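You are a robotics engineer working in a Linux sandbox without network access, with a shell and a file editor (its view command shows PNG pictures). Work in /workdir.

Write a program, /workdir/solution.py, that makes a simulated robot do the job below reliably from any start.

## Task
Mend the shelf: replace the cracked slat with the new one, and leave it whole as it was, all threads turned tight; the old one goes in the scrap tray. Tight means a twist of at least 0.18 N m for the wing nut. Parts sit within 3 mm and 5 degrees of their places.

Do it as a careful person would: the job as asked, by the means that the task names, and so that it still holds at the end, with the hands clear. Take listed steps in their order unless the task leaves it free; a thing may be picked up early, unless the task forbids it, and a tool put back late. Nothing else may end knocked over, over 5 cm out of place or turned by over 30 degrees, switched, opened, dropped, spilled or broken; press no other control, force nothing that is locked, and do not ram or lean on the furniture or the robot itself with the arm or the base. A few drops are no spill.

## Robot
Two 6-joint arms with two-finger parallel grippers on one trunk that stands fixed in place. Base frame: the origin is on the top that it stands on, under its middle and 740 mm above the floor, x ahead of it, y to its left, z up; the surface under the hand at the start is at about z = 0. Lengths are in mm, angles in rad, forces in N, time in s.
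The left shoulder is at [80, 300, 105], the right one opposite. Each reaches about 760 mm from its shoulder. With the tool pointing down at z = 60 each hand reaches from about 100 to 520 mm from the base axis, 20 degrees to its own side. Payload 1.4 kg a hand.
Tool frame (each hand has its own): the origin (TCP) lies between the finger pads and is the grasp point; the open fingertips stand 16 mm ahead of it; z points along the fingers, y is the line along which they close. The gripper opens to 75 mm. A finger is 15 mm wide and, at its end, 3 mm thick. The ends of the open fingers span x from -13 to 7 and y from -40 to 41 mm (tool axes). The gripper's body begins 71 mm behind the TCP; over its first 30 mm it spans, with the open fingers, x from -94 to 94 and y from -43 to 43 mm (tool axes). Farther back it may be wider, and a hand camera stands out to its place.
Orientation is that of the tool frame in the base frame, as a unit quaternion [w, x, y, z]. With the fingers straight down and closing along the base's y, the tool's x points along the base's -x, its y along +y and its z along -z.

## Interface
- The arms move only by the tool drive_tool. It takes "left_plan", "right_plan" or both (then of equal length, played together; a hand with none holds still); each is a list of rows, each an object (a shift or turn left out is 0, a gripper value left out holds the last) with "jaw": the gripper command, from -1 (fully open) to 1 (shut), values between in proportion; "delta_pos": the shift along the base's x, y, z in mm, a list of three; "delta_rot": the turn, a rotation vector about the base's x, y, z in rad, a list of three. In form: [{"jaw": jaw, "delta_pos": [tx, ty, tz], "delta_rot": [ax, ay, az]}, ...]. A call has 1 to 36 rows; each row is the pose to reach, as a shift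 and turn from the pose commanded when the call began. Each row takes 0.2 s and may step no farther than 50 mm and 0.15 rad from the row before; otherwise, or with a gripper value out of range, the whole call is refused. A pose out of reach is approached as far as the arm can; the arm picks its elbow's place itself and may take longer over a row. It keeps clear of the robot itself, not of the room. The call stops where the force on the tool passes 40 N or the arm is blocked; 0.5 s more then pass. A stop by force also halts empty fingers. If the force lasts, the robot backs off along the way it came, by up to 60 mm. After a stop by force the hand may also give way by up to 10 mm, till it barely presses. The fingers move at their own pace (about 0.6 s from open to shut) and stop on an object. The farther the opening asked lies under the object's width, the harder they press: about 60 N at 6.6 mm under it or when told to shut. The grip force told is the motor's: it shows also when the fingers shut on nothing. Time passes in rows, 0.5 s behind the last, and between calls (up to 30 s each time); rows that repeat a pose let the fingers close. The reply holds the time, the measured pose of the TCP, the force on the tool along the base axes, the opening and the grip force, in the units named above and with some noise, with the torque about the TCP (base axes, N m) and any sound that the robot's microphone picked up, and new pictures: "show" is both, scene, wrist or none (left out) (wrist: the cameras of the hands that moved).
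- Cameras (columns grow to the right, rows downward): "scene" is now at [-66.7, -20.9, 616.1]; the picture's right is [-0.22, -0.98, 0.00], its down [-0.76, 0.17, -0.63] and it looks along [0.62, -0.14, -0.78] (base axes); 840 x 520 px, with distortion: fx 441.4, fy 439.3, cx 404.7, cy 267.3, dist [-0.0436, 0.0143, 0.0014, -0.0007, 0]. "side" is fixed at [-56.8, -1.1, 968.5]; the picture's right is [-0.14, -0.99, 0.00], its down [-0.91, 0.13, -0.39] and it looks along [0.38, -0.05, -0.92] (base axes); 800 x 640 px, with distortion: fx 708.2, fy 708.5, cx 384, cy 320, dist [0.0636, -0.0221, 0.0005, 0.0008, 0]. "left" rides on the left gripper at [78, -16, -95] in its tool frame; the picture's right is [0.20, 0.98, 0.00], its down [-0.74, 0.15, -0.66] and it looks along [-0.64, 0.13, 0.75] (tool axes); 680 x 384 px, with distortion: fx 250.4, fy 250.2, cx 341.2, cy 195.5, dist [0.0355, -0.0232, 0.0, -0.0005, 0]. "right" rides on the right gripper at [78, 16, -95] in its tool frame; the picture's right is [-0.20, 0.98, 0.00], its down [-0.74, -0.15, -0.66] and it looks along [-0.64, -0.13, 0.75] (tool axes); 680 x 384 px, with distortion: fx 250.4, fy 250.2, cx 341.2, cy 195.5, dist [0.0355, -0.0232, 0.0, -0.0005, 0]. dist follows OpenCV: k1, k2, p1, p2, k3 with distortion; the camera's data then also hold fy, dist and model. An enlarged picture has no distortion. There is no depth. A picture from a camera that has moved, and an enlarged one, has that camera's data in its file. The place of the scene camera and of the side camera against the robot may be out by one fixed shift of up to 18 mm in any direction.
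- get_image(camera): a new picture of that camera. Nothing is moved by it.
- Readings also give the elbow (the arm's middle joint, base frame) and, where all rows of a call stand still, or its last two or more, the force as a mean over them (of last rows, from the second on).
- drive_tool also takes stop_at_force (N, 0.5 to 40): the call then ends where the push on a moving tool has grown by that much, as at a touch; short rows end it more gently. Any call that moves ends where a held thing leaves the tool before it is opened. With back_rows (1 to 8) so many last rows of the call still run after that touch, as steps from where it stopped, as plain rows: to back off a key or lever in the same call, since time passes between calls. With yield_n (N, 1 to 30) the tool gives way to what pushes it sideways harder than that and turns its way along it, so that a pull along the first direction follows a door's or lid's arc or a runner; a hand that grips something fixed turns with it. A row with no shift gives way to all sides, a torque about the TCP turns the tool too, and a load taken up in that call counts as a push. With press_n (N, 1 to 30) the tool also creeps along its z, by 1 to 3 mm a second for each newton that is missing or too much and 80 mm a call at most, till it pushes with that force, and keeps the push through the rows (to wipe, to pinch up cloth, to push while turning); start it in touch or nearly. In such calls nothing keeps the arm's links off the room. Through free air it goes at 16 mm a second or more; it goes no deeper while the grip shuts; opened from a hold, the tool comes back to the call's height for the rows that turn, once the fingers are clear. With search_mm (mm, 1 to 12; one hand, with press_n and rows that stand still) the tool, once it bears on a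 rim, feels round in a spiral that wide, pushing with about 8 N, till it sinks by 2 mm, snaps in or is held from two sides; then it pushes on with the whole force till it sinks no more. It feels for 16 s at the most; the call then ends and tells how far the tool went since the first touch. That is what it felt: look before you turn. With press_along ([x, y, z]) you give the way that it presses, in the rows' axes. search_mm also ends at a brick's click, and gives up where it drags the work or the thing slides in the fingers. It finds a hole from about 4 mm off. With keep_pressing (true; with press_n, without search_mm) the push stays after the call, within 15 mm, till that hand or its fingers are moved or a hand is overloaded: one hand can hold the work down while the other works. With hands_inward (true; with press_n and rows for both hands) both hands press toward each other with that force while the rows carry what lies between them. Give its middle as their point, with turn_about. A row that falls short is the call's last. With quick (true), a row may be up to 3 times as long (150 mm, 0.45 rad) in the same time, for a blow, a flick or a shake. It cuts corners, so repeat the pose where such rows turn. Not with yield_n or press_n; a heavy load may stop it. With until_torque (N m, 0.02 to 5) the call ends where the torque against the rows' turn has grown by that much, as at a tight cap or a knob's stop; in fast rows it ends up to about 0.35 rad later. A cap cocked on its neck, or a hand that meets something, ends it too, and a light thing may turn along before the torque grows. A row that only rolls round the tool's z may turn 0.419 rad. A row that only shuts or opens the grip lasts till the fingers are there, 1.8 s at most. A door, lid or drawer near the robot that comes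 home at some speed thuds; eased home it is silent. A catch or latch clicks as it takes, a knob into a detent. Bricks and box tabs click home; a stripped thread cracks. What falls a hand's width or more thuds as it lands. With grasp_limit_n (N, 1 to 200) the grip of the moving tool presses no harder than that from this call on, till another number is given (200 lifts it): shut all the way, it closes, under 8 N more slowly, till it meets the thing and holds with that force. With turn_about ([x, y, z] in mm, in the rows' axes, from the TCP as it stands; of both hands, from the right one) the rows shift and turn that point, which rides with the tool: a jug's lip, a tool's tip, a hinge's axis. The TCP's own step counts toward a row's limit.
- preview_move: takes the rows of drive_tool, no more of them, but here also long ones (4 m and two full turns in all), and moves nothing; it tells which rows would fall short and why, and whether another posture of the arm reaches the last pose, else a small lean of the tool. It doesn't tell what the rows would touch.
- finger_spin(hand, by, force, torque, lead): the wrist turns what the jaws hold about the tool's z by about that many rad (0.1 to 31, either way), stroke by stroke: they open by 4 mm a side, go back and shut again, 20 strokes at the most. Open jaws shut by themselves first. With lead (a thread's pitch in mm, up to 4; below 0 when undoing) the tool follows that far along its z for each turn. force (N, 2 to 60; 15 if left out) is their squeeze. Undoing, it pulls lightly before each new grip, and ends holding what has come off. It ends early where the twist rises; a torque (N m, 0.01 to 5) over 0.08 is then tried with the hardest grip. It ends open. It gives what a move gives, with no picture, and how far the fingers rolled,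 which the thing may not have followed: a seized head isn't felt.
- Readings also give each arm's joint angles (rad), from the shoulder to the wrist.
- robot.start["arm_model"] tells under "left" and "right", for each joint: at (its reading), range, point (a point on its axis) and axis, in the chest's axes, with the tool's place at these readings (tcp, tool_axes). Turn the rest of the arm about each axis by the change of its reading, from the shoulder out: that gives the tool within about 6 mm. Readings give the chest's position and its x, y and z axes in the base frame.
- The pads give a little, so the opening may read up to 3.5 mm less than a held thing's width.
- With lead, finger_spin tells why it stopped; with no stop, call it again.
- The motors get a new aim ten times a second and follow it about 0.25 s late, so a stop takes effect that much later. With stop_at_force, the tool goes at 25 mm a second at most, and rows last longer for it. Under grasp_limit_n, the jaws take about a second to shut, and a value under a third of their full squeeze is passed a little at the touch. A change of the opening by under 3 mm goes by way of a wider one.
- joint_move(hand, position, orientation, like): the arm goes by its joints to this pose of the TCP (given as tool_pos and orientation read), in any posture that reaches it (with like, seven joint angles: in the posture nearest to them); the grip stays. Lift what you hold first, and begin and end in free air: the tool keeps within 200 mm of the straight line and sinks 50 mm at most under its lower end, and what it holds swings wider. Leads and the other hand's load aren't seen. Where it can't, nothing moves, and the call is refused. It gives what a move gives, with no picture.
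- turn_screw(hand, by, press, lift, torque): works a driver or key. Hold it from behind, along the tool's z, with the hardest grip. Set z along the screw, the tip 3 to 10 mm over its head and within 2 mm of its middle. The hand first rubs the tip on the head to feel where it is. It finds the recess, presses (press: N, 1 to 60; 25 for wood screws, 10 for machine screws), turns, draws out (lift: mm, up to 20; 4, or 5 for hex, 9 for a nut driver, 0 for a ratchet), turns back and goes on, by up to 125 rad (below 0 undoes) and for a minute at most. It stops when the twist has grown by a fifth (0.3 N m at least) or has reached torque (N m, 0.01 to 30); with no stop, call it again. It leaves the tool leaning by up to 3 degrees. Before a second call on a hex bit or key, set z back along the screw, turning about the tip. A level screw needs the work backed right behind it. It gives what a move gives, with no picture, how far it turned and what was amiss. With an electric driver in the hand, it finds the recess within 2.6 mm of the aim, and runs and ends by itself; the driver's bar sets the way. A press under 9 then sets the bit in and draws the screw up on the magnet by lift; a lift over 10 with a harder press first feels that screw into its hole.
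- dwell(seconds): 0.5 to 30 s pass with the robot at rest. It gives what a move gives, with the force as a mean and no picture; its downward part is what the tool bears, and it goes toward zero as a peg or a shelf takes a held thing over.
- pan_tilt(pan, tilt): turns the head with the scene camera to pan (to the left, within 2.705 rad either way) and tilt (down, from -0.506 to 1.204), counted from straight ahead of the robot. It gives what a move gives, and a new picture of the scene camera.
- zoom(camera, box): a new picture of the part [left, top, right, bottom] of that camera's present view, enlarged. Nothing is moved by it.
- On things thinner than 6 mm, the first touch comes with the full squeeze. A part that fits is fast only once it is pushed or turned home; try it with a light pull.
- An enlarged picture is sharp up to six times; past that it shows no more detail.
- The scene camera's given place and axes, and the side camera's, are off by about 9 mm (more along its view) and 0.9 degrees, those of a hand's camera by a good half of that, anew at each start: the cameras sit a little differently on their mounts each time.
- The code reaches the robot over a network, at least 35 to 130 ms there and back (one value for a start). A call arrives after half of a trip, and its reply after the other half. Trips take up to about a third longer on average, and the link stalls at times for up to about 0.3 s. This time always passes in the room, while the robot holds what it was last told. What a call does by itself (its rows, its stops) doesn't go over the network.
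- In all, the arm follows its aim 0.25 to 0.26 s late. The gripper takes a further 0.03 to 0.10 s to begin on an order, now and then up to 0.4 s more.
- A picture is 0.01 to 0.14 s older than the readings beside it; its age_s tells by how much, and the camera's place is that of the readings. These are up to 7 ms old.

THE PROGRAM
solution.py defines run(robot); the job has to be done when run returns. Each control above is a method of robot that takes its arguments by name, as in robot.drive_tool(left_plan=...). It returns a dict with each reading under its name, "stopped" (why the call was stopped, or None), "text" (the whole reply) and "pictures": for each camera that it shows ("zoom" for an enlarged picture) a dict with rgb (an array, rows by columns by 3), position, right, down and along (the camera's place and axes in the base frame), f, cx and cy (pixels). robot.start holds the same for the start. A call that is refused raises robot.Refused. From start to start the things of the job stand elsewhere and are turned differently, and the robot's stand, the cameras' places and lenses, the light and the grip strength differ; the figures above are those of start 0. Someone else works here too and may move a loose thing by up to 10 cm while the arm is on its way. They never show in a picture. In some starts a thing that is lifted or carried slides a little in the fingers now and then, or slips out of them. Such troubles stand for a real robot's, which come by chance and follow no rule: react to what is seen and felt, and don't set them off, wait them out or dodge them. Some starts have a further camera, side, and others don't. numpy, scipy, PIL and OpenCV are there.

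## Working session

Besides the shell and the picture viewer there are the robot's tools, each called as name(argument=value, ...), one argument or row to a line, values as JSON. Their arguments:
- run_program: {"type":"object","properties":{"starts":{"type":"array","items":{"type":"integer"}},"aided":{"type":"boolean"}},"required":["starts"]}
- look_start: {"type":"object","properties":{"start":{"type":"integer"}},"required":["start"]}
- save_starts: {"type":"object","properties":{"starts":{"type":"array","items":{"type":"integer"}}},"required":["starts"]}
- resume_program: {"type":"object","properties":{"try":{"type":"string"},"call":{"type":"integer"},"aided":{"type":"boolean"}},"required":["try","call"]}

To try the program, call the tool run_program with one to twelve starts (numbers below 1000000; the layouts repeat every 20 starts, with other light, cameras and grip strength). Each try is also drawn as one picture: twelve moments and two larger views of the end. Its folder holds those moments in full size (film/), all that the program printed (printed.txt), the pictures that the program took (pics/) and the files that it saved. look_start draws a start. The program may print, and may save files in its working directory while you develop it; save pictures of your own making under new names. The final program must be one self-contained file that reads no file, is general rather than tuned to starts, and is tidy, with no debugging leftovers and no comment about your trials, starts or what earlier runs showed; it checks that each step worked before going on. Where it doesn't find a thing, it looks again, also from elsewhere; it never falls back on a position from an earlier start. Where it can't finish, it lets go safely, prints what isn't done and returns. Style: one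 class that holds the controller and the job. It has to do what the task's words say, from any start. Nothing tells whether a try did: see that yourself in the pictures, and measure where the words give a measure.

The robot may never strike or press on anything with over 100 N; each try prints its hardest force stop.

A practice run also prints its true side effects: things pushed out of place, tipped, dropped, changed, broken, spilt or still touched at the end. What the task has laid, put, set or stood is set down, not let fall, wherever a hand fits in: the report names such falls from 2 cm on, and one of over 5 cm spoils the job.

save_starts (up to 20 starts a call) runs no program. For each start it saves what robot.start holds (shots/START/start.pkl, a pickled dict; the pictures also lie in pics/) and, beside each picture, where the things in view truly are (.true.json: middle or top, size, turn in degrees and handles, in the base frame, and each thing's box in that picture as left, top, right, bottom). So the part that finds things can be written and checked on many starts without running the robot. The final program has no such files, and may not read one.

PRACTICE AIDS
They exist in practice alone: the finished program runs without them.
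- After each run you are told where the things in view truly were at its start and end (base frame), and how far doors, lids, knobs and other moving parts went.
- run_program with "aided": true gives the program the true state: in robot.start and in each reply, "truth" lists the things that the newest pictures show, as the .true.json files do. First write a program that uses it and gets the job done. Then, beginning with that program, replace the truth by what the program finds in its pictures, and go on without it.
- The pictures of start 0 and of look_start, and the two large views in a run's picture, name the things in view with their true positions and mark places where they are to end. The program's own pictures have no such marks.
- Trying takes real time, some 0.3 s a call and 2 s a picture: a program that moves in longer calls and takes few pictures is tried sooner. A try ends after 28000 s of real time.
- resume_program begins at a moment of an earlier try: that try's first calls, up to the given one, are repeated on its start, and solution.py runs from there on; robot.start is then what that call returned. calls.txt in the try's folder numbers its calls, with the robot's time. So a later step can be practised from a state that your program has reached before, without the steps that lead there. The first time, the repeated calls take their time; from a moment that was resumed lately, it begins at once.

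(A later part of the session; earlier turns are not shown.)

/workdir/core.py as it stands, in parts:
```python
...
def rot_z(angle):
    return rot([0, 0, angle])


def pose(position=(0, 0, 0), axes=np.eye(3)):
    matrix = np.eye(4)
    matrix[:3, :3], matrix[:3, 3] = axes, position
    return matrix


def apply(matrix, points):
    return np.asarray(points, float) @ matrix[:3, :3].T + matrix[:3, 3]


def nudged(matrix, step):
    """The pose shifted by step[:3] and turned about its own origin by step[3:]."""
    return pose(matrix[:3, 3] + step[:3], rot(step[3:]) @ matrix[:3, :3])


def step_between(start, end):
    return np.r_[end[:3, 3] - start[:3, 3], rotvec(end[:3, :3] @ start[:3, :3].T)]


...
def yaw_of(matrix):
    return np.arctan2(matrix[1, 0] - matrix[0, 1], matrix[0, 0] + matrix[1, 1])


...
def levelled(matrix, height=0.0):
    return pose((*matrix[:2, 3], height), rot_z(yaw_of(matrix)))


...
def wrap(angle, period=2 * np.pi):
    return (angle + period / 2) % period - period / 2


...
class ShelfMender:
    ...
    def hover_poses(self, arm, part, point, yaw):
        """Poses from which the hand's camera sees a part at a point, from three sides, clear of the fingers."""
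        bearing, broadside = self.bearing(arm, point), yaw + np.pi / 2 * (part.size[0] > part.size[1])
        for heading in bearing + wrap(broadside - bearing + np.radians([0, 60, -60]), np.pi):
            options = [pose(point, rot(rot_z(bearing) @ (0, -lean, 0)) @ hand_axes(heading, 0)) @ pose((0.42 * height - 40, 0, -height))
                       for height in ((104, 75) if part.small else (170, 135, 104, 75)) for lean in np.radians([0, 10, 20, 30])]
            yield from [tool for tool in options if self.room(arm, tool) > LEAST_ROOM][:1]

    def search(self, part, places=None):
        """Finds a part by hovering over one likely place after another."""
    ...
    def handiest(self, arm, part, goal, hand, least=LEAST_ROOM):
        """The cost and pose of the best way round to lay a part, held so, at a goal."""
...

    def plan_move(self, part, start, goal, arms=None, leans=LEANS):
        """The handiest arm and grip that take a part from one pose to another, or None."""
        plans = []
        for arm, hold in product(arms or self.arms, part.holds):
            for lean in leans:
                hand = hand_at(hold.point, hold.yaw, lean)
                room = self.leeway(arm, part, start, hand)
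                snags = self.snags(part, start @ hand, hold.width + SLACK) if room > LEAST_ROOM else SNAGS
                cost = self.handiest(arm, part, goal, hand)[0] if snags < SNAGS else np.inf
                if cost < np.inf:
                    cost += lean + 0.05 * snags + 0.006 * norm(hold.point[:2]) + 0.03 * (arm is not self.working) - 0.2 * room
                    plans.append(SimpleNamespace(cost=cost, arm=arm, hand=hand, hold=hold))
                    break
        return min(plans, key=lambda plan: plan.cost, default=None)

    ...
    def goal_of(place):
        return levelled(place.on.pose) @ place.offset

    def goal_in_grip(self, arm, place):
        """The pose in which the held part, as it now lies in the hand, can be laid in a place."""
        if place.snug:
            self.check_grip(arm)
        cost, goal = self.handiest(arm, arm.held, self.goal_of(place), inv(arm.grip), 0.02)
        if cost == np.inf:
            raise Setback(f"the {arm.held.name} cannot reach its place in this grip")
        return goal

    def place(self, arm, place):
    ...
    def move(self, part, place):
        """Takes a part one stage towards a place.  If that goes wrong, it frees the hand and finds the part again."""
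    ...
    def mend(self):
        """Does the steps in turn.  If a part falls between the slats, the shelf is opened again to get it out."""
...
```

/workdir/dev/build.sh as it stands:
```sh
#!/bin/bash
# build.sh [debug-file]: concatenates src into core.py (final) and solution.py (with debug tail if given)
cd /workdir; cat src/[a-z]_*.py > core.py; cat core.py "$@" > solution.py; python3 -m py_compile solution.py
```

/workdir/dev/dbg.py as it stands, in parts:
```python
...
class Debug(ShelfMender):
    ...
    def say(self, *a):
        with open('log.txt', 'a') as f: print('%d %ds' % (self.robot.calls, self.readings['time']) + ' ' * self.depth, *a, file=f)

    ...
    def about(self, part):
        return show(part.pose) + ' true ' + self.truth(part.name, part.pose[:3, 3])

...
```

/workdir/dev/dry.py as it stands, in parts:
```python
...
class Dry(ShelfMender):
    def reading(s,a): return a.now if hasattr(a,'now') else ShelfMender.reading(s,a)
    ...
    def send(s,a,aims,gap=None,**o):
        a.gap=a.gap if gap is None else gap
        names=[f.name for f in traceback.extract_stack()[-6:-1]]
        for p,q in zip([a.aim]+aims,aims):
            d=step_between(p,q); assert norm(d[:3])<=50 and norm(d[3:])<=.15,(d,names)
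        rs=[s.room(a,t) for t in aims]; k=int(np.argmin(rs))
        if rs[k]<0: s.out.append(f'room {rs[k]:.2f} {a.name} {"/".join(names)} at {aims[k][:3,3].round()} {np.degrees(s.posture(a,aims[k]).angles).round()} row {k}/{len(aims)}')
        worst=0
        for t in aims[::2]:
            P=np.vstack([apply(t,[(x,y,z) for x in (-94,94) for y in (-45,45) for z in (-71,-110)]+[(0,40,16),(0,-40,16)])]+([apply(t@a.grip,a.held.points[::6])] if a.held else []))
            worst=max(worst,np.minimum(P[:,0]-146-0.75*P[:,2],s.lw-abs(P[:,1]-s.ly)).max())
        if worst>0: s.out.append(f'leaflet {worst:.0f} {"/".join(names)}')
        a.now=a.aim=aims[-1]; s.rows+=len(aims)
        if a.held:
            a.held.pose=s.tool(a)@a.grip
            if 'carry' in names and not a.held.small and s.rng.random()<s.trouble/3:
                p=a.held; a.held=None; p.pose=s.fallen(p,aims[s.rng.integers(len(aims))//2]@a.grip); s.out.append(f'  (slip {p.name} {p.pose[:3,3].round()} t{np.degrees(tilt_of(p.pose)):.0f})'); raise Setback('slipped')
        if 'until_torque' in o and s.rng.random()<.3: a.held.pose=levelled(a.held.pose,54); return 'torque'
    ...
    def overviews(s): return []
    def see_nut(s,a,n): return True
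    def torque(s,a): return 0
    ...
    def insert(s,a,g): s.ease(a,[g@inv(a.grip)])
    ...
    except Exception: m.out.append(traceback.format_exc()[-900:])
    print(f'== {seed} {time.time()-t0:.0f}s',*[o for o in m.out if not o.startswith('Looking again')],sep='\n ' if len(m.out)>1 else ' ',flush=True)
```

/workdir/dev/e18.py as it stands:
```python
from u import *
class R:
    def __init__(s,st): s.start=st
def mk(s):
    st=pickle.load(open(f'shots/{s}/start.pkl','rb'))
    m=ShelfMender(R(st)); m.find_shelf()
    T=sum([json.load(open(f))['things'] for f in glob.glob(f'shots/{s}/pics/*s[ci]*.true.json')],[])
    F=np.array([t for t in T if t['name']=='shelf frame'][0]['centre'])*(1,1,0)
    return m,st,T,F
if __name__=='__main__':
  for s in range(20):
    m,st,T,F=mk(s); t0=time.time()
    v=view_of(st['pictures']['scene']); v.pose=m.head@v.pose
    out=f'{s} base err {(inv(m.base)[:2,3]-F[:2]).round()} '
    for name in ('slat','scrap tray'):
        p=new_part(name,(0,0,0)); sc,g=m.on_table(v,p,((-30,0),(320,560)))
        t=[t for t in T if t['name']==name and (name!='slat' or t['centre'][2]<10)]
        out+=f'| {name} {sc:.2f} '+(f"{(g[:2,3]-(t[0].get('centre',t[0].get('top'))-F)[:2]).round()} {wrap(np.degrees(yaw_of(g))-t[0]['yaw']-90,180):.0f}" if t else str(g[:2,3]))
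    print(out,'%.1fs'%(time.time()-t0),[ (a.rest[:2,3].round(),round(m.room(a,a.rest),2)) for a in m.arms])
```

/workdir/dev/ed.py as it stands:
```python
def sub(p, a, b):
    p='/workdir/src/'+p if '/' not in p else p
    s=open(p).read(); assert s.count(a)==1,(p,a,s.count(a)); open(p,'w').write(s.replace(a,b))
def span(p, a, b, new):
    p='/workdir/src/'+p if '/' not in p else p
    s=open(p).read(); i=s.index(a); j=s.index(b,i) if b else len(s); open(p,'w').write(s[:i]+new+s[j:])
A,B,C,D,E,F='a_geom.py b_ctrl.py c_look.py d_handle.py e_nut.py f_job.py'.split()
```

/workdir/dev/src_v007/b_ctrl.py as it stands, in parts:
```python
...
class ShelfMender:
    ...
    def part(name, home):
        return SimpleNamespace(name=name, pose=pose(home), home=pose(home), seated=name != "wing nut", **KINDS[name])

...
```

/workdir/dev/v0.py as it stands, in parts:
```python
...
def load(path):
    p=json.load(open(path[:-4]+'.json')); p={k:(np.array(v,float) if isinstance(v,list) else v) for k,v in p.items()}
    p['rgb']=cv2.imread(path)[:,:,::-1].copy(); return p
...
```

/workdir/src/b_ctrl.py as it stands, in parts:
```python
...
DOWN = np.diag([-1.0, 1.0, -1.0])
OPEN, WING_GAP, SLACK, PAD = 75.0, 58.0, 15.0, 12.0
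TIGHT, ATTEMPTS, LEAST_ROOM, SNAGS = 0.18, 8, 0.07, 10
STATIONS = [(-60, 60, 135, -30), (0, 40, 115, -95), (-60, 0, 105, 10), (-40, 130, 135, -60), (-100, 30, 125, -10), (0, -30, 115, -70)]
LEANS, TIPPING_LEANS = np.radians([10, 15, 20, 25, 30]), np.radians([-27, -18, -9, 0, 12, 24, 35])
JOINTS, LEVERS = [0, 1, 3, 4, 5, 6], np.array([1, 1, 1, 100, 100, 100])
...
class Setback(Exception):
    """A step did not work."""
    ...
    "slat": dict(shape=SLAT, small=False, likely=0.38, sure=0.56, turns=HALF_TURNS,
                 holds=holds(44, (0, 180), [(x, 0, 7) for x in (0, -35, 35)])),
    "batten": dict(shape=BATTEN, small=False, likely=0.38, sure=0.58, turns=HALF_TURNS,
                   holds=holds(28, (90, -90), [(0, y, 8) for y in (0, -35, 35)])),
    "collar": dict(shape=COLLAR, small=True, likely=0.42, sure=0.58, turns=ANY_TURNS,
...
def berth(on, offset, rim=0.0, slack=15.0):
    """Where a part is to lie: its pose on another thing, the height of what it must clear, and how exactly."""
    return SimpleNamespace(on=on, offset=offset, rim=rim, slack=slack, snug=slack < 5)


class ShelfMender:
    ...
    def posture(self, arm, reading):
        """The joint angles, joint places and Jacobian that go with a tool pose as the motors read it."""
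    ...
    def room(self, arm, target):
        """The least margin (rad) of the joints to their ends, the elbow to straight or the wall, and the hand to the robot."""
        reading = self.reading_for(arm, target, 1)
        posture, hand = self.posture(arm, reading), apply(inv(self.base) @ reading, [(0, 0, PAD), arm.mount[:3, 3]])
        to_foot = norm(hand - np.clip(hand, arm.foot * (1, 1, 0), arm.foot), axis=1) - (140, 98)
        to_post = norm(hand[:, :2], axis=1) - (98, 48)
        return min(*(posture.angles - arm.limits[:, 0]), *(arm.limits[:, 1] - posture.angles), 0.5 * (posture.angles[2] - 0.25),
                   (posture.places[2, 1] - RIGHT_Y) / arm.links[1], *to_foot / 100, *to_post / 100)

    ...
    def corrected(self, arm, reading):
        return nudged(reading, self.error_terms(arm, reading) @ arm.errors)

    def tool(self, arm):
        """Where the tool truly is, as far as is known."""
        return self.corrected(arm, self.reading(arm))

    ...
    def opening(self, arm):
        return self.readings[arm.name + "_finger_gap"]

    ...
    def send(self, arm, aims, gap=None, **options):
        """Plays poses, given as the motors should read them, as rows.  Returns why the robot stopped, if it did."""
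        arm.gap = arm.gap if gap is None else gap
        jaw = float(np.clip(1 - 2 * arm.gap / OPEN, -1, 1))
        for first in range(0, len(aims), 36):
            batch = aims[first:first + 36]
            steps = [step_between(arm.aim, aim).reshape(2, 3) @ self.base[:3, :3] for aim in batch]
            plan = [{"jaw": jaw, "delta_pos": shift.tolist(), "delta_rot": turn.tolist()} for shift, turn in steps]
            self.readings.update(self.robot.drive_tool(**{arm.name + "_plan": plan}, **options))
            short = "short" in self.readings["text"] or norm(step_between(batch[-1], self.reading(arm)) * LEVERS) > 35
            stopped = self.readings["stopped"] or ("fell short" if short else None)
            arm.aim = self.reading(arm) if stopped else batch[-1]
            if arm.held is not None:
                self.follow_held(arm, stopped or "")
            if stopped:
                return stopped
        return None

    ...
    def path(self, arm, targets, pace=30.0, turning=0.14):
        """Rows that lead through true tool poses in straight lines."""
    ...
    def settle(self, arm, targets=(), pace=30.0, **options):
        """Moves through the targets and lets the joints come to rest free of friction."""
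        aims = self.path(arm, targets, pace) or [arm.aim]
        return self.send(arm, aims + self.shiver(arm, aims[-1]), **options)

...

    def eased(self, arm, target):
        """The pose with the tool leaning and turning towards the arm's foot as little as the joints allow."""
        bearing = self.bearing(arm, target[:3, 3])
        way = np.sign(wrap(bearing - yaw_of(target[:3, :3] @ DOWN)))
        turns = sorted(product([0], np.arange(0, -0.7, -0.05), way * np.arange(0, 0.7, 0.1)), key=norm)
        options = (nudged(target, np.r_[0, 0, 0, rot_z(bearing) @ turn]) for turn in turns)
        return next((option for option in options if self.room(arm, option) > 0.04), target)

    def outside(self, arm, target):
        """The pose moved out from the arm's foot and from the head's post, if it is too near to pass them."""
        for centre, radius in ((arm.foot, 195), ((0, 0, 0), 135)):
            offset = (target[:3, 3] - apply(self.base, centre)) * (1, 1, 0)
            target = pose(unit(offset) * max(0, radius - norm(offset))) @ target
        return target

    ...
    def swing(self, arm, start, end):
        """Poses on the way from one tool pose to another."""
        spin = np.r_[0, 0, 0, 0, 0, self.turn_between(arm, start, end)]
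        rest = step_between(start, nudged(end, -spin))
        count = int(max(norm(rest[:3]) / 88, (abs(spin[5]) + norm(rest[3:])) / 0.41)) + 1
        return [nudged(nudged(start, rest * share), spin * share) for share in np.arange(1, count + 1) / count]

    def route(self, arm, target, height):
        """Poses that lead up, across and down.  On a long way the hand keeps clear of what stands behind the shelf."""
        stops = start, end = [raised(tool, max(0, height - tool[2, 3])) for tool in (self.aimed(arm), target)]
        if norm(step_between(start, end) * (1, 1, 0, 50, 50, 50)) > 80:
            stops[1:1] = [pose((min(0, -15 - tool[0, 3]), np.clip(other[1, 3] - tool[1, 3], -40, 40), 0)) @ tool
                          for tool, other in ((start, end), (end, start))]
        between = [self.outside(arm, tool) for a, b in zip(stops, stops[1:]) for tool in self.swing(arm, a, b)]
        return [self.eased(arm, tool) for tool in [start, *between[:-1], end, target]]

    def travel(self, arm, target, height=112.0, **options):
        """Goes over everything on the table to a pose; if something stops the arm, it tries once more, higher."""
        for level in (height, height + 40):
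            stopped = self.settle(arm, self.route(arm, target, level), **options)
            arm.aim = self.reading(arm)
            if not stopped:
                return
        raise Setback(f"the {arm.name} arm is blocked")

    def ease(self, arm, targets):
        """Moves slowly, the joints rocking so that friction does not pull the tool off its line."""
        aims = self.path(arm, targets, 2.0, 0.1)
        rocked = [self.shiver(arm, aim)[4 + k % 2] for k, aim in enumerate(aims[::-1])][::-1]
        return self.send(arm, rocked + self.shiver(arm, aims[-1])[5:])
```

```bash
cd /workdir && cat > dev/e26.py <<'EOF'
from e18 import *
import re
from scipy.optimize import least_squares
m,st,T,F=mk(10); a=m.arms[0]
o=pickle.load(open('runs/010_start10/prev.pkl','rb'))
D={'foot':[],'post':[]}
for k,ts,t in o:
    g=re.search(r'\(row (\d+): ([^;]*); short by ([\d.]+)',t)
    if g and 'body' in g[2]:
        i=int(g[1])-1; D[k[0]].append((k,nudged(ts[i],step_between(ts[i],ts[i-1])*float(g[3])/10)))
pts=np.array([(0,0,12),(78,16,-95),(-44,0,-90),(-44,0,-150),(0,0,-60)])
for k,t in D['foot']:
    h=apply(t,pts)
    if k[1]==0: print(k,norm(h-np.clip(h,a.foot*(1,1,0),a.foot),axis=1).round(),np.degrees(m.posture(a,m.base@t).angles[1:4]).round())
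for k,t in D['post']:
    h=apply(t,pts); print(k,norm(h-np.clip(h,(0,0,0),(0,0,20)),axis=1).round(),h[1].round())
EOF
python3 dev/e26.py
```

```text
('foot', 0, -100, -20, 7) [127. 156. 136. 151. 125.] [ -17.  137. -109.]
('foot', 0, -100, -20, 80) [118. 177. 140. 179. 124.] [-25. 124. -87.]
('foot', 0, -100, 10, 7) [133. 189. 131. 148. 136.] [ -29.  136. -106.]
('foot', 0, -100, 10, 80) [117. 187. 142. 183. 128.] [-36. 122. -85.]
('foot', 0, -70, -20, 7) [ 99. 113. 144. 165. 110.] [ -10.  133. -105.]
('foot', 0, -70, -20, 80) [105. 154. 159. 200. 123.] [-17. 119. -86.]
('foot', 0, -70, 10, 7) [131. 148. 142. 153. 127.] [ -30.  136. -110.]
('foot', 0, -70, 10, 80) [117. 153. 153. 188. 122.] [-36. 122. -90.]
('foot', 0, -70, 30, 7) [134. 161. 131. 141. 126.] [ -30.  138. -106.]
('foot', 0, -70, 30, 80) [125. 157. 148. 181. 123.] [-35. 123. -86.]
('foot', 0, -45, -20, 7) [ 70.  73. 135. 159.  89.] [ -11.  133. -103.]
('foot', 0, -45, -20, 80) [ 92. 133. 165. 207. 119.] [-14. 117. -85.]
('foot', 0, -45, 10, 7) [114.  98. 134. 143. 106.] [ -35.  138. -111.]
('foot', 0, -45, 10, 80) [103. 113. 148. 182. 105.] [-40. 123. -91.]
('foot', 0, -45, 10, 130) [ 89. 144. 169. 215. 123.] [-41. 112. -79.]
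('foot', 0, -45, 30, 7) [128. 111. 120. 121. 106.] [ -45.  143. -111.]
('foot', 0, -45, 30, 80) [115. 109. 136. 164. 100.] [-48. 127. -91.]
('foot', 0, -20, -20, 7) [ 92.  75. 166. 190. 115.] [  -3.  127. -104.]
('foot', 0, -20, 10, 7) [146.  78. 171. 175. 134.] [ -26.  134. -118.]
('foot', 0, -20, 10, 80) [ 79.  82. 133. 170.  81.] [-46. 125. -89.]
('foot', 0, -20, 30, 7) [171.  84. 159. 146. 138.] [ -42.  144. -129.]
('foot', 0, -20, 30, 80) [ 91.  66. 116. 147.  69.] [-63. 130. -90.]
('foot', 0, 0, -20, 7) [120.  90. 196. 220. 145.] [   4.  120. -104.]
('foot', 0, 0, 10, 7) [188.  94. 214. 215. 175.] [ -14.  127. -123.]
('foot', 0, 0, 10, 80) [141.  82. 186. 211. 136.] [-30. 119. -99.]
('foot', 0, 0, 30, 7) [209.  89. 196. 178. 173.] [ -31.  141. -139.]
('foot', 0, 0, 30, 80) [204.  89. 209. 212. 172.] [ -36.  126. -119.]
('foot', 0, 0, 30, 130) [116.  81. 168. 200. 116.] [-56. 118. -92.]
('foot', 0, 20, -20, 7) [124.  89. 197. 221. 147.] [   4.  120. -104.]
('foot', 0, 20, 10, 7) [184.  91. 208. 210. 172.] [ -15.  128. -122.]
('foot', 0, 20, 10, 80) [136.  80. 181. 207. 132.] [-31. 120. -98.]
('foot', 0, 20, 30, 7) [200.  85. 188. 173. 167.] [ -32.  141. -136.]
('foot', 0, 20, 30, 80) [194.  84. 201. 207. 165.] [ -37.  126. -116.]
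('foot', 0, 45, -20, 7) [119.  88. 181. 203. 138.] [  -1.  124. -105.]
('foot', 0, 45, -20, 80) [ 93. 117. 166. 208. 120.] [-13. 117. -85.]
('foot', 0, 45, 10, 7) [127.  74. 147. 154. 118.] [ -31.  137. -113.]
('foot', 0, 45, 10, 80) [106.  91. 150. 184. 108.] [-39. 123. -92.]
('foot', 0, 45, 30, 7) [147.  90. 139. 137. 124.] [ -40.  142. -117.]
('foot', 0, 45, 30, 80) [117.  82. 138. 165. 102.] [-47. 127. -91.]
('foot', 0, 70, -20, 7) [102.  85. 147. 167. 113.] [ -10.  132. -106.]
('foot', 0, 70, -20, 80) [105. 131. 159. 200. 123.] [-17. 119. -86.]
('foot', 0, 70, 10, 7) [129. 117. 140. 152. 125.] [ -31.  136. -110.]
('foot', 0, 70, 10, 80) [118. 128. 153. 189. 123.] [-36. 122. -90.]
('foot', 0, 70, 30, 7) [131. 131. 128. 139. 123.] [ -31.  138. -105.]
('foot', 0, 70, 30, 80) [126. 132. 149. 181. 124.] [-35. 123. -86.]
('foot', 0, 100, -20, 7) [121. 122. 131. 147. 119.] [ -18.  137. -108.]
('foot', 0, 100, -20, 80) [116. 153. 139. 177. 122.] [-25. 124. -87.]
('foot', 0, 100, 10, 7) [134. 166. 132. 149. 137.] [ -29.  136. -106.]
('foot', 0, 100, 10, 80) [118. 167. 143. 184. 129.] [-36. 122. -85.]
('post', 0, -20, 10, 7) [ 67.  94. 132. 174.  80.] [-17.  48.  99.]
('post', 0, -20, 30, 7) [ 89.  72. 124. 158.  75.] [-19.  57.  61.]
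('post', 0, 0, 10, 7) [136.  90. 188. 216. 136.] [41. 16. 99.]
('post', 0, 0, 10, 80) [124. 153. 215. 259. 163.] [ 14.  16. 172.]
('post', 0, 0, 30, 7) [180.  73. 193. 203. 152.] [59. 16. 61.]
('post', 0, 0, 30, 80) [163. 119. 220. 248. 169.] [ 31.  16. 134.]
('post', 0, 20, 10, 7) [130.  88. 181. 211. 132.] [ 35. -18.  99.]
('post', 0, 20, 10, 80) [121. 153. 212. 257. 161.] [ 10. -18. 172.]
('post', 0, 20, 30, 7) [173.  72. 188. 200. 148.] [ 54. -27.  61.]
('post', 0, 20, 30, 80) [143. 117. 207. 240. 156.] [ 11. -26. 134.]
('post', 0, 45, 10, 7) [ 93.  98. 147. 186. 103.] [ 14. -56.  99.]
('post', 0, 45, 30, 7) [111.  86. 141. 172. 102.] [ 14. -74.  61.]
('post', 0, 45, 30, 80) [ 95. 138. 183. 229. 134.] [-23. -74. 134.]
('post', 0, 70, 10, 7) [106. 129. 151. 191. 118.] [ 58. -85.  99.]
('post', 0, 70, 10, 80) [ 96. 176. 189. 241. 149.] [ 27. -84. 172.]
('post', 0, 70, 30, 7) [115. 130. 148. 184. 119.] [  58. -109.   61.]
('post', 0, 70, 30, 80) [ 98. 158. 186. 234. 142.] [  20. -108.  134.]
('post', 0, 90, 10, 7) [105. 152. 144. 187. 121.] [ 88. -96.  99.]
('post', 0, 90, 10, 80) [ 96. 189. 186. 240. 151.] [ 58. -96. 172.]
('post', 0, 90, 30, 7) [104. 155. 143. 187. 121.] [  87. -122.   61.]
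('post', 0, 90, 30, 80) [ 96. 176. 187. 238. 148.] [  58. -121.  134.]
('post', 0, 135, 10, 7) [130. 217. 148. 195. 151.] [186. -80.  99.]
('post', 0, 135, 10, 80) [112. 228. 185. 242. 167.] [150. -80. 172.]
('post', 0, 135, 30, 7) [ 93. 198. 141. 196. 131.] [167. -98.  61.]
```

```bash
cd /workdir && python3 - <<'EOF'
import sys; sys.path.insert(0,'dev')
from ed import *
sub(B,"posture, hand = self.posture(arm, reading), apply(inv(self.base) @ reading, [(0, 0, PAD), arm.mount[:3, 3]])","posture, hand = self.posture(arm, reading), apply(inv(self.base) @ reading, [(0, 0, PAD), arm.mount[:3, 3], (-44, 0, -90)])")
sub(B,"- (140, 98)","- (90, 97, 143)")
sub(B,"- (98, 48)","- (98, 48, 0)")
span(B,"    def eased(","    def outside(",'''    def eased(self, arm, target, least=0.04):
        """The pose with the tool leaning and turning towards the arm's foot as little as the joints allow."""
        bearing = self.bearing(arm, target[:3, 3])
        way = np.sign(wrap(bearing - yaw_of(target[:3, :3] @ DOWN)))
        turns = sorted(product([0], np.arange(-14, 7) * 0.05, way * np.arange(7) * 0.1), key=norm)
        options = (nudged(target, np.r_[0, 0, 0, rot_z(bearing) @ turn]) for turn in turns)
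        return next((option for option in options if self.room(arm, option) > least), target)

''')
sub(B,"max(norm(rest[:3]) / 88, (abs(spin[5]) + norm(rest[3:])) / 0.41)","max(norm(rest[:3]) / 56, (abs(spin[5]) + norm(rest[3:])) / 0.26)")
sub(B,"return [self.eased(arm, tool) for tool in [start, *between[:-1], end, target]]","return [self.eased(arm, start), *(self.eased(arm, tool, 0.1) for tool in between[:-1]), self.eased(arm, end), self.eased(arm, target)]")
span(B,"    def travel(","    def ease(",'''    def travel(self, arm, target, height=112.0, **options):
        """Goes over everything on the table to a pose; if something stops the arm, it tries again, higher."""
        for _ in range(3):
            stopped = self.settle(arm, self.route(arm, target, height), **options)
            arm.aim = self.reading(arm)
            if not stopped or norm(step_between(self.tool(arm), target) * LEVERS) < 20:
                return
            height += 30 * (stopped != SHORT)
        raise Setback(f"the {arm.name} arm is blocked")

''')
sub(B,'("fell short" if short else None)','(SHORT if short else None)')
sub(B,'TIGHT, ATTEMPTS, LEAST_ROOM, SNAGS = 0.18, 8, 0.07, 10','TIGHT, ATTEMPTS, LEAST_ROOM, SNAGS, SHORT = 0.18, 8, 0.07, 10, "fell short"')
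sub(B,"[(0, y, 8) for y in (0, -35, 35)]","[(0, y, 8) for y in (0, -35, 35, -80, 80)]")
sub(D,"def plan_move(self, part, start, goal, arms=None, leans=LEANS):","def plan_move(self, part, start, goal, arms=None, leans=(*LEANS, 0, *-LEANS[::2])):")
sub(D,"cost += lean + 0.05 * snags + 0.006 * norm(hold.point[:2]) + 0.03 * (arm is not self.working) - 0.2 * room",
      "cost += (lean if lean > 0 else 0.6 - lean) + 0.007 * norm(hold.point[:2])\n                    cost += 0.05 * snags + 0.03 * (arm is not self.working) - 0.2 * room")
sub(D,'''        cost, goal = self.handiest(arm, arm.held, self.goal_of(place), inv(arm.grip), 0.02)
        if cost == np.inf:
            raise Setback(f"the {arm.held.name} cannot reach its place in this grip")
        return goal
''','''        for least in (LEAST_ROOM, 0.02):
            cost, goal = self.handiest(arm, arm.held, self.goal_of(place), inv(arm.grip), least)
            if cost < np.inf:
                return goal
        raise Setback(f"the {arm.held.name} cannot reach its place in this grip")
''')
sub(C,"for lean in np.radians([0, 10, 20, 30])]","for lean in np.radians([0, 10, 20, 30, -15, -30])]")
sub('dev/dry.py',"def see_nut(s,a,n): return True","def see_nut(s,a,n): n.pose=pose((*n.home[:2,3],min(n.pose[2,3],61.4)),rot_z(yaw_of(n.pose))); return True")
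sub('dev/dry.py',"if rs[k]<0:","if rs[k]<-.035:")
sub('dev/dry.py',"    print(f'== {seed}","    keep=[i for i,o in enumerate(m.out) if not o.startswith(('Looking again','Starting again','  ('))]; ev=[i for i,o in enumerate(m.out) if o.startswith('  (')]\n    m.out=[o for i,o in enumerate(m.out) if i in keep or (i in ev[-1:] and 'mended' not in m.out[-1])]\n    print(f'== {seed}")
EOF
dev/build.sh dev/dbg.py
(python3 dev/dry.py 0.25 $(seq 20 44) > /tmp/a.txt 2>&1 &  python3 dev/dry.py 0.25 $(seq 45 69) > /tmp/b.txt 2>&1; wait); cat /tmp/a.txt /tmp/b.txt | grep -v 's The shelf is mended' | cut -c1-170
```

```text
== 22 20s
 room -0.13 right set_aside/move/place/reach/settle at [-249.   25.   26.] [  71.  -12.  124. -119.    2.   19.] row 7/16
 room -0.11 right set_aside/move/place/insert/ease at [-248.   27.   16.] [  72.  -11.  125. -122.    2.   20.] row 5/10
 room -0.08 right take_apart/set_aside/move/place/let_go at [-247.   30.   17.] [  72.  -11.  125. -122.    2.   20.] row 0/2
 room -0.10 right set_aside/move/place/let_go/settle at [-249.   26.   41.] [  71.  -14.  121. -115.    2.   19.] row 5/14
 room -0.11 right bring/move/pick/reach/settle at [-249.   26.   34.] [  71.  -13.  123. -117.    2.   19.] row 2/11
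 room -0.11 right seat/bring/move/pick/ease at [-248.   27.   16.] [  72.  -11.  125. -122.    2.   20.] row 9/14
 room -0.08 right bring/move/pick/grasp/grasp at [-247.   30.   17.] [  72.  -11.  125. -122.    2.   20.] row 0/2
 room -0.11 right bring/move/pick/lifts/ease at [-248.   27.   20.] [  72.  -12.  125. -121.    2.   20.] row 1/12
 room -0.06 right seat/bring/move/place/hoist at [-247.   31.   36.] [  72.  -13.  122. -117.    2.   20.] row 0/12
 The shelf is mended.
== 24 21s
 room -0.07 left fasten/tighten/on_stud/travel/settle at [108.  -4. 103.] [-18.  47.  29. -81.   6.  52.] row 1/21
 The shelf is mended.
== 26 17s
 room -0.15 left bring/move/pick/travel/settle at [ 16. -53. 114.] [-59.  44.  32. -84.  12.  59.] row 20/32
 The shelf is mended.
== 31 17s
 room -0.04 left set_aside/move/pick/travel/settle at [ 96.   7. 104.] [-30.  53.  19. -87. -24. -54.] row 17/29
 The shelf is mended.
== 33 20s
 room -0.12 left bring/move/pick/travel/settle at [ -8. -51. 109.] [-56.  51.  22. -90.  24.  53.] row 18/30
 The shelf is mended.
== 35 14s
   (moved batten [-209.   63.] 2)
 Stopped: the batten is out of reach.  Not done: putting back the battens and collars; tightening the wing nuts; taking the hands clear.
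== 37 18s
 room -0.07 right take_apart/unscrew/work_nut/turn/twist at [118.  -8.  75.] [ 25.  50.  32. -97.  24.  54.] row 11/12
 room -0.07 right mend/take_apart/unscrew/work_nut/release_nut at [118.  -8.  75.] [ 25.  50.  32. -97.  24.  54.] row 0/2
 room -0.12 right take_apart/unscrew/work_nut/grip_on_stud/settle at [113.   2.  76.] [ 34.  51.  30. -95. -26. -58.] row 14/26
 room -0.04 right unscrew/work_nut/grip_on_stud/grasp/grasp at [113.   2.  69.] [ 34.  50.  32. -97. -26. -58.] row 0/2
 room -0.08 right take_apart/unscrew/work_nut/turn/twist at [118.  -8.  76.] [ 25.  50.  32. -97.  24.  54.] row 9/10
 room -0.08 right mend/take_apart/unscrew/work_nut/release_nut at [118.  -8.  76.] [ 25.  50.  32. -97.  24.  54.] row 0/2
 room -0.12 right take_apart/unscrew/work_nut/grip_on_stud/settle at [113.   2.  77.] [ 34.  51.  30. -95. -26. -58.] row 14/26
 room -0.04 right unscrew/work_nut/grip_on_stud/grasp/grasp at [113.   2.  70.] [ 34.  50.  32. -97. -26. -58.] row 0/2
 room -0.09 right take_apart/unscrew/work_nut/turn/twist at [118.  -8.  76.] [ 25.  50.  32. -97.  24.  54.] row 9/10
 room -0.09 right mend/take_apart/unscrew/work_nut/release_nut at [118.  -8.  76.] [ 25.  50.  32. -97.  24.  54.] row 0/2
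 room -0.12 right take_apart/unscrew/work_nut/grip_on_stud/settle at [113.   2.  77.] [ 34.  51.  29. -95. -26. -58.] row 14/26
 room -0.05 right unscrew/work_nut/grip_on_stud/grasp/grasp at [113.   2.  70.] [ 34.  50.  32. -97. -26. -58.] row 0/2
 room -0.12 right unscrew/work_nut/turn/lifts/ease at [119.  -4.  77.] [ 25.  50.  30. -97.  24.  55.] row 4/10
 room -0.12 right take_apart/set_aside/move/place/hoist at [118.  -8.  79.] [ 25.  50.  30. -96.  24.  54.] row 0/1
 room -0.12 right move/place/carry/travel/settle at [118.  -8.  79.] [ 25.  50.  30. -96.  24.  54.] row 0/36
 room -0.12 right set_aside/move/pick/travel/settle at [118. -43. 103.] [ 21.  51.  23. -85.  26.  64.] row 28/40
 room -0.12 right take_apart/set_aside/move/place/hoist at [117. -43.  91.] [ 21.  49.  29. -89.  26.  64.] row 6/7
 room -0.12 right move/place/carry/travel/settle at [117. -43.  91.] [ 21.  49.  29. -89.  26.  64.] row 0/25
 leaflet 5 bring/move/pick/lifts/ease
 room -0.12 right move/place/carry/travel/settle at [117. -43.  91.] [ 21.  49.  29. -89.  26.  64.] row 13/25
 room -0.05 right bring/move/place/reach/settle at [120. -38.  80.] [ 21.  49.  32. -93.  26.  65.] row 1/11
 room -0.12 right bring/move/pick/travel/settle at [118. -43. 103.] [ 21.  51.  23. -85.  26.  64.] row 1/32
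 room -0.12 right fasten/start_nut/carry/travel/settle at [118.  -8.  79.] [ 25.  50.  30. -96.  24.  54.] row 24/36
 room -0.08 right fasten_nuts/fasten/start_nut/reach/settle at [120.  -3.  72.] [ 25.  50.  32. -98.  24.  55.] row 1/11
 room -0.05 right mend/fasten_nuts/fasten/start_nut/ease at [119.  -5.  71.] [ 25.  50.  33. -99.  24.  55.] row 0/10
 room -0.05 right mend/fasten_nuts/fasten/start_nut/jiggle at [121.  -6.  65.] [ 25.  51.  33. -99.  24.  54.] row 12/31
 room -0.12 right tighten/work_nut/on_stud/travel/settle at [114.   2. 104.] [ 34.  48.  29. -95. -27. -58.] row 1/21
 room -0.12 right fasten/tighten/work_nut/grip_on_stud/settle at [118.  -8.  95.] [ 25.  52.  23. -91.  24.  54.] row 7/19
 room -0.12 right fasten/tighten/on_stud/travel/settle at [118.  -8.  83.] [ 25.  50.  29. -95.  24.  54.] row 0/21
 The shelf is mended.
== 40 16s
 room -0.05 right bring/move/pick/reach/settle at [-193.  -20.   34.] [  70.  -13.  122. -118.    5.   17.] row 2/11
 room -0.04 right seat/bring/move/pick/ease at [-192.  -19.   16.] [  71.  -11.  125. -123.    4.   17.] row 9/14
 room -0.04 right bring/move/pick/lifts/ease at [-192.  -19.   20.] [  71.  -11.  125. -122.    4.   17.] row 1/12
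 The shelf is mended.
== 45 23s
   (moved collar [-225. -183.] -23)
 Stopped: the collar is out of reach.  Not done: putting back the battens and collars; tightening the wing nuts; taking the hands clear.
== 53 23s
 room -0.11 left search/engage/prepare/travel/settle at [-62.  33. 144.] [-50.  37.  36. -81.   5.  19.] row 17/26
 room -0.12 left search/engage/prepare/travel/settle at [  6.  14. 121.] [-47.  47.  24. -84.  -6. -47.] row 12/24
 room -0.15 left search/engage/prepare/travel/settle at [-62. -28. 112.] [-54.  43.  34. -86.  11.  63.] row 23/32
 room -0.13 left survey/find_loose/search/travel/settle at [-57. -30. 111.] [-53.  44.  33. -86.  10.  63.] row 0/30
 room -0.14 left set_aside/move/pick/travel/settle at [-93. -25. 104.] [-60.  44.  34. -85.  -3. -31.] row 21/30
 room -0.12 left bring/move/pick/travel/settle at [-36. -63. 105.] [-60.  50.  25. -90.  27.  56.] row 18/30
 room -0.12 left scrap_old_slat/bring/move/place/hoist at [-36. -62.  74.] [-59.  47.  36. -99.  27.  56.] row 4/8
 room -0.12 left move/place/carry/travel/settle at [-36. -63.  92.] [-60.  48.  30. -94.  27.  56.] row 0/28
 room -0.13 left pick/engage/withdraw/travel/settle at [-88. -27. 106.] [-59.  45.  32. -85.  -4. -30.] row 0/30
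 The shelf is mended.
== 57 18s
 room -0.12 right set_aside/move/pick/travel/settle at [111.   2. 124.] [ 25.  50.  21. -88.  27.  61.] row 28/40
 room -0.12 right bring/move/pick/travel/settle at [111.   2. 124.] [ 25.  50.  21. -88.  27.  61.] row 1/29
 room -0.12 right fasten/tighten/work_nut/grip_on_stud/settle at [110.   3. 116.] [ 27.  51.  19. -87.  21.  54.] row 7/19
 The shelf is mended.
== 58 14s
 room -0.06 left set_aside/move/pick/travel/settle at [ 93.  -1. 119.] [-36.  51.  19. -90.  -5.  -8.] row 18/30
 room -0.04 left bring/move/place/reach/settle at [99. -4. 95.] [-37.  53.  21. -90.  10.  37.] row 1/11
 The shelf is mended.
== 61 15s
 room -0.06 left bring/move/pick/travel/settle at [ 25. -27. 111.] [-48.  44.  32. -82.   7.  49.] row 18/30
 The shelf is mended.
== 64 14s
 room -0.11 left unscrew/work_nut/on_stud/travel/settle at [103. -16. 116.] [-21.  46.  27. -84.  -1.  -0.] row 24/36
 room -0.04 left take_apart/unscrew/work_nut/grip_on_stud/settle at [104. -15. 109.] [-22.  45.  30. -83.  -7. -44.] row 6/18
 room -0.11 left set_aside/move/pick/travel/settle at [103. -16. 116.] [-20.  46.  27. -83.   3.  21.] row 22/34
   (slip slat [  1. 186.   6.] t18)
 Stopped: the slat is out of reach.  Not done: laying the cracked slat in the scrap tray; picking up what fell into the frame; putting in the new slat; putting back the b
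== 67 13s
   (moved slat [ 130. -377.] 72)
 Stopped: the slat is out of reach.  Not done: putting in the new slat; putting back the battens and collars; tightening the wing nuts; taking the hands clear.
== 68 15s
 room -0.04 left take_apart/unscrew/work_nut/turn/twist at [109.  -6.  85.] [-30.  49.  30. -90.  17.  60.] row 13/14
 room -0.04 left mend/take_apart/unscrew/work_nut/release_nut at [109.  -6.  85.] [-30.  49.  30. -90.  17.  60.] row 0/2
 room -0.12 left take_apart/unscrew/work_nut/turn/twist at [109.  -6.  92.] [-30.  49.  27. -88.  17.  60.] row 15/16
 room -0.12 left mend/take_apart/unscrew/work_nut/release_nut at [109.  -6.  92.] [-30.  49.  27. -88.  17.  60.] row 0/2
 room -0.05 left take_apart/unscrew/work_nut/turn/twist at [109.  -6.  85.] [-30.  49.  30. -90.  17.  60.] row 15/16
 room -0.05 left mend/take_apart/unscrew/work_nut/release_nut at [109.  -6.  85.] [-30.  49.  30. -90.  17.  60.] row 0/2
 room -0.12 left take_apart/unscrew/work_nut/turn/twist at [109.  -6.  93.] [-30.  49.  27. -87.  17.  60.] row 9/10
 room -0.12 left mend/take_apart/unscrew/work_nut/release_nut at [109.  -6.  93.] [-30.  49.  27. -87.  17.  60.] row 0/2
 room -0.05 left take_apart/unscrew/work_nut/turn/twist at [109.  -6.  86.] [-30.  49.  30. -89.  17.  60.] row 15/16
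 room -0.12 left unscrew/work_nut/turn/lifts/ease at [113.  -6.  90.] [-30.  49.  27. -88.  16.  60.] row 2/10
 room -0.12 left take_apart/set_aside/move/place/hoist at [109.  -6.  96.] [-30.  50.  26. -86.  17.  60.] row 0/1
 room -0.12 left move/place/carry/travel/settle at [109.  -6.  96.] [-30.  50.  26. -86.  17.  60.] row 0/28
 room -0.12 left set_aside/move/pick/travel/settle at [109.  -4. 119.] [-28.  48.  24. -89.   7.  29.] row 20/32
 room -0.12 left set_aside/move/pick/reach/settle at [109.  -5.  88.] [-28.  50.  27. -91.   7.  29.] row 0/11
 room -0.12 left take_apart/set_aside/move/pick/ease at [113.  -4.  84.] [-28.  50.  28. -92.   6.  29.] row 0/14
 room -0.12 left set_aside/move/pick/lifts/ease at [113.  -4.  82.] [-28.  50.  28. -93.   6.  29.] row 6/12
 room -0.12 left take_apart/set_aside/move/place/hoist at [109.  -5.  89.] [-28.  50.  26. -91.   7.  29.] row 0/2
 room -0.12 left move/place/carry/travel/settle at [109.  -4.  94.] [-28.  51.  24. -89.   7.  29.] row 0/30
 room -0.12 left set_aside/move/pick/travel/settle at [110.   2. 119.] [-24.  48.  23. -84. -23. -62.] row 17/29
 room -0.06 left take_apart/set_aside/move/place/hoist at [111.   1. 108.] [-24.  47.  28. -87. -23. -62.] row 5/6
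 room -0.06 left move/place/carry/travel/settle at [111.   1. 108.] [-24.  47.  28. -87. -23. -62.] row 0/25
 room -0.08 left move/place/carry/travel/settle at [116.   3. 107.] [-24.  47.  28. -88. -24. -61.] row 15/25
 room -0.12 left bring/move/pick/travel/settle at [110.   2. 119.] [-24.  48.  23. -84. -23. -62.] row 1/29
 room -0.12 left move/place/carry/travel/settle at [109.  -4.  94.] [-28.  51.  24. -89.   7.  29.] row 18/30
 room -0.12 left bring/move/place/reach/settle at [109.  -4.  96.] [-28.  51.  23. -88.   7.  29.] row 0/11
 room -0.12 left bring/move/place/reach/settle at [109.  -4.  90.] [-28.  50.  26. -90.   7.  29.] row 0/11
 room -0.12 left bring/move/place/insert/ease at [113.  -4.  88.] [-28.  50.  26. -91.   6.  29.] row 0/16
 room -0.12 left bring/move/place/let_go/settle at [109.  -5.  88.] [-28.  50.  27. -91.   7.  29.] row 2/14
 room -0.12 left pick/engage/withdraw/travel/settle at [109.  -4. 119.] [-28.  48.  24. -89.   7.  29.] row 0/32
 room -0.12 left fasten/start_nut/carry/travel/settle at [109.  -6.  96.] [-30.  50.  26. -86.  17.  60.] row 16/28
 room -0.12 left fasten_nuts/fasten/start_nut/reach/settle at [109.  -6.  91.] [-30.  49.  28. -88.  17.  60.] row 0/11
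 room -0.12 left mend/fasten_nuts/fasten/start_nut/ease at [114.  -6.  88.] [-30.  49.  28. -89.  16.  60.] row 0/10
 room -0.12 left mend/fasten_nuts/fasten/start_nut/jiggle at [113.  -8.  81.] [-30.  50.  28. -89.  17.  60.] row 10/31
 room -0.12 left tighten/work_nut/on_stud/travel/settle at [110.   1. 119.] [-26.  47.  26. -86. -19. -61.] row 1/23
 room -0.12 left fasten/tighten/work_nut/grip_on_stud/settle at [108.  -5. 112.] [-30.  47.  27. -89.  14.  45.] row 6/19
 The shelf is mended.
```

```bash
cd /workdir && python3 - <<'EOF'
import sys; sys.path.insert(0,'dev')
from ed import *
sub('dev/dry.py',"rs=[s.room(a,t) for t in aims]","rs=[s.room(a,s.corrected(a,t)) for t in aims]")
sub('dev/dry.py',"        for t in aims[::2]:\n","        for t in aims[::2]:\n            t=s.corrected(a,t)\n")
sub('dev/dry.py',"if not o.startswith('Looking again')]","][-5:]")
EOF
(python3 dev/dry.py 0.25 $(seq 20 44) > /tmp/a.txt 2>&1 &  python3 dev/dry.py 0.25 $(seq 45 69) > /tmp/b.txt 2>&1; wait); cat /tmp/a.txt /tmp/b.txt | grep -v 's The shelf is mended' | cut -c1-150
```

```text
== 35 15s
   (moved batten [-209.   63.] 2)
 Stopped: the batten is out of reach.  Not done: putting back the battens and collars; tightening the wing nuts; taking the hands clear.
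== 45 23s
   (moved collar [-225. -183.] -23)
 Stopped: the collar is out of reach.  Not done: putting back the battens and collars; tightening the wing nuts; taking the hands clear.
== 64 16s
   (slip slat [  1. 186.   6.] t18)
 Stopped: the slat is out of reach.  Not done: laying the cracked slat in the scrap tray; picking up what fell into the frame; putting in the new slat
== 67 18s
   (moved slat [ 130. -377.] 72)
 Stopped: the slat is out of reach.  Not done: putting in the new slat; putting back the battens and collars; tightening the wing nuts; taking the han
```

```bash
cd /workdir && python3 - <<'EOF'
import sys; sys.path.insert(0,'dev')
from ed import *
sub(B,"[(x, 0, 7) for x in (0, -35, 35)]","[(x, 0, 7) for x in (0, -35, 35, -70, 70)]")
EOF
cat > dev/x_drop.py <<'EOF'

class Enough(Exception): pass


class Dropper(Debug):
    armed = False

    def send(self, arm, aims, gap=None, **o):
        if self.readings['time'] > self.limit: raise Enough
        if self.armed and arm.held is not None:
            self.armed = False
            k = self.rng.integers(1, len(aims) + 1) if self.where == 'hoist' else self.rng.integers(1, 5)
            super().send(arm, aims[:k])
            part, arm.held = arm.held, None
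            self.say('!! DROP', self.where, part.name, self.about(part))
            super().send(arm, [arm.aim] * 2, gap=self.opening(arm) + 6)
            arm.held = part
            return super().send(arm, aims[k:] + [aims[-1]] * 3, gap=0)
        return super().send(arm, aims, gap, **o)

    def maybe(self, where, arm):
        p = self.force if self.force is not None else (0.1 if arm.held.small else 0.06)
        if self.rng.random() < p and self.drops < 9:
            self.armed, self.where, self.force, self.drops = True, where, 0.0, self.drops + 1

    def hoist(self, arm):
        self.maybe('hoist', arm); super().hoist(arm)

    def carry(self, arm, goal):
        self.maybe('carry', arm); super().carry(arm, goal)

    def set_aside(self, part):
        self.force = None
        super().set_aside(part)
        if part.small and not hasattr(part, 'tested'):
            part.tested, self.force = True, 0.75
            self.move(part, berth(self.table, levelled(part.pose)))
            super().set_aside(part)
        self.force = None

    def fasten_nuts(self): raise Enough


def run(robot):
    m = Dropper(robot)
    m.rng, m.drops, m.force, m.limit = np.random.default_rng(int(abs(sum(robot.start['left_tool_pos'])) * 100)), 0, None, 2300
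    try: m.mend()
    except Enough: print('enough')
EOF
dev/build.sh dev/dbg.py dev/x_drop.py
```

```text
(no output)
```

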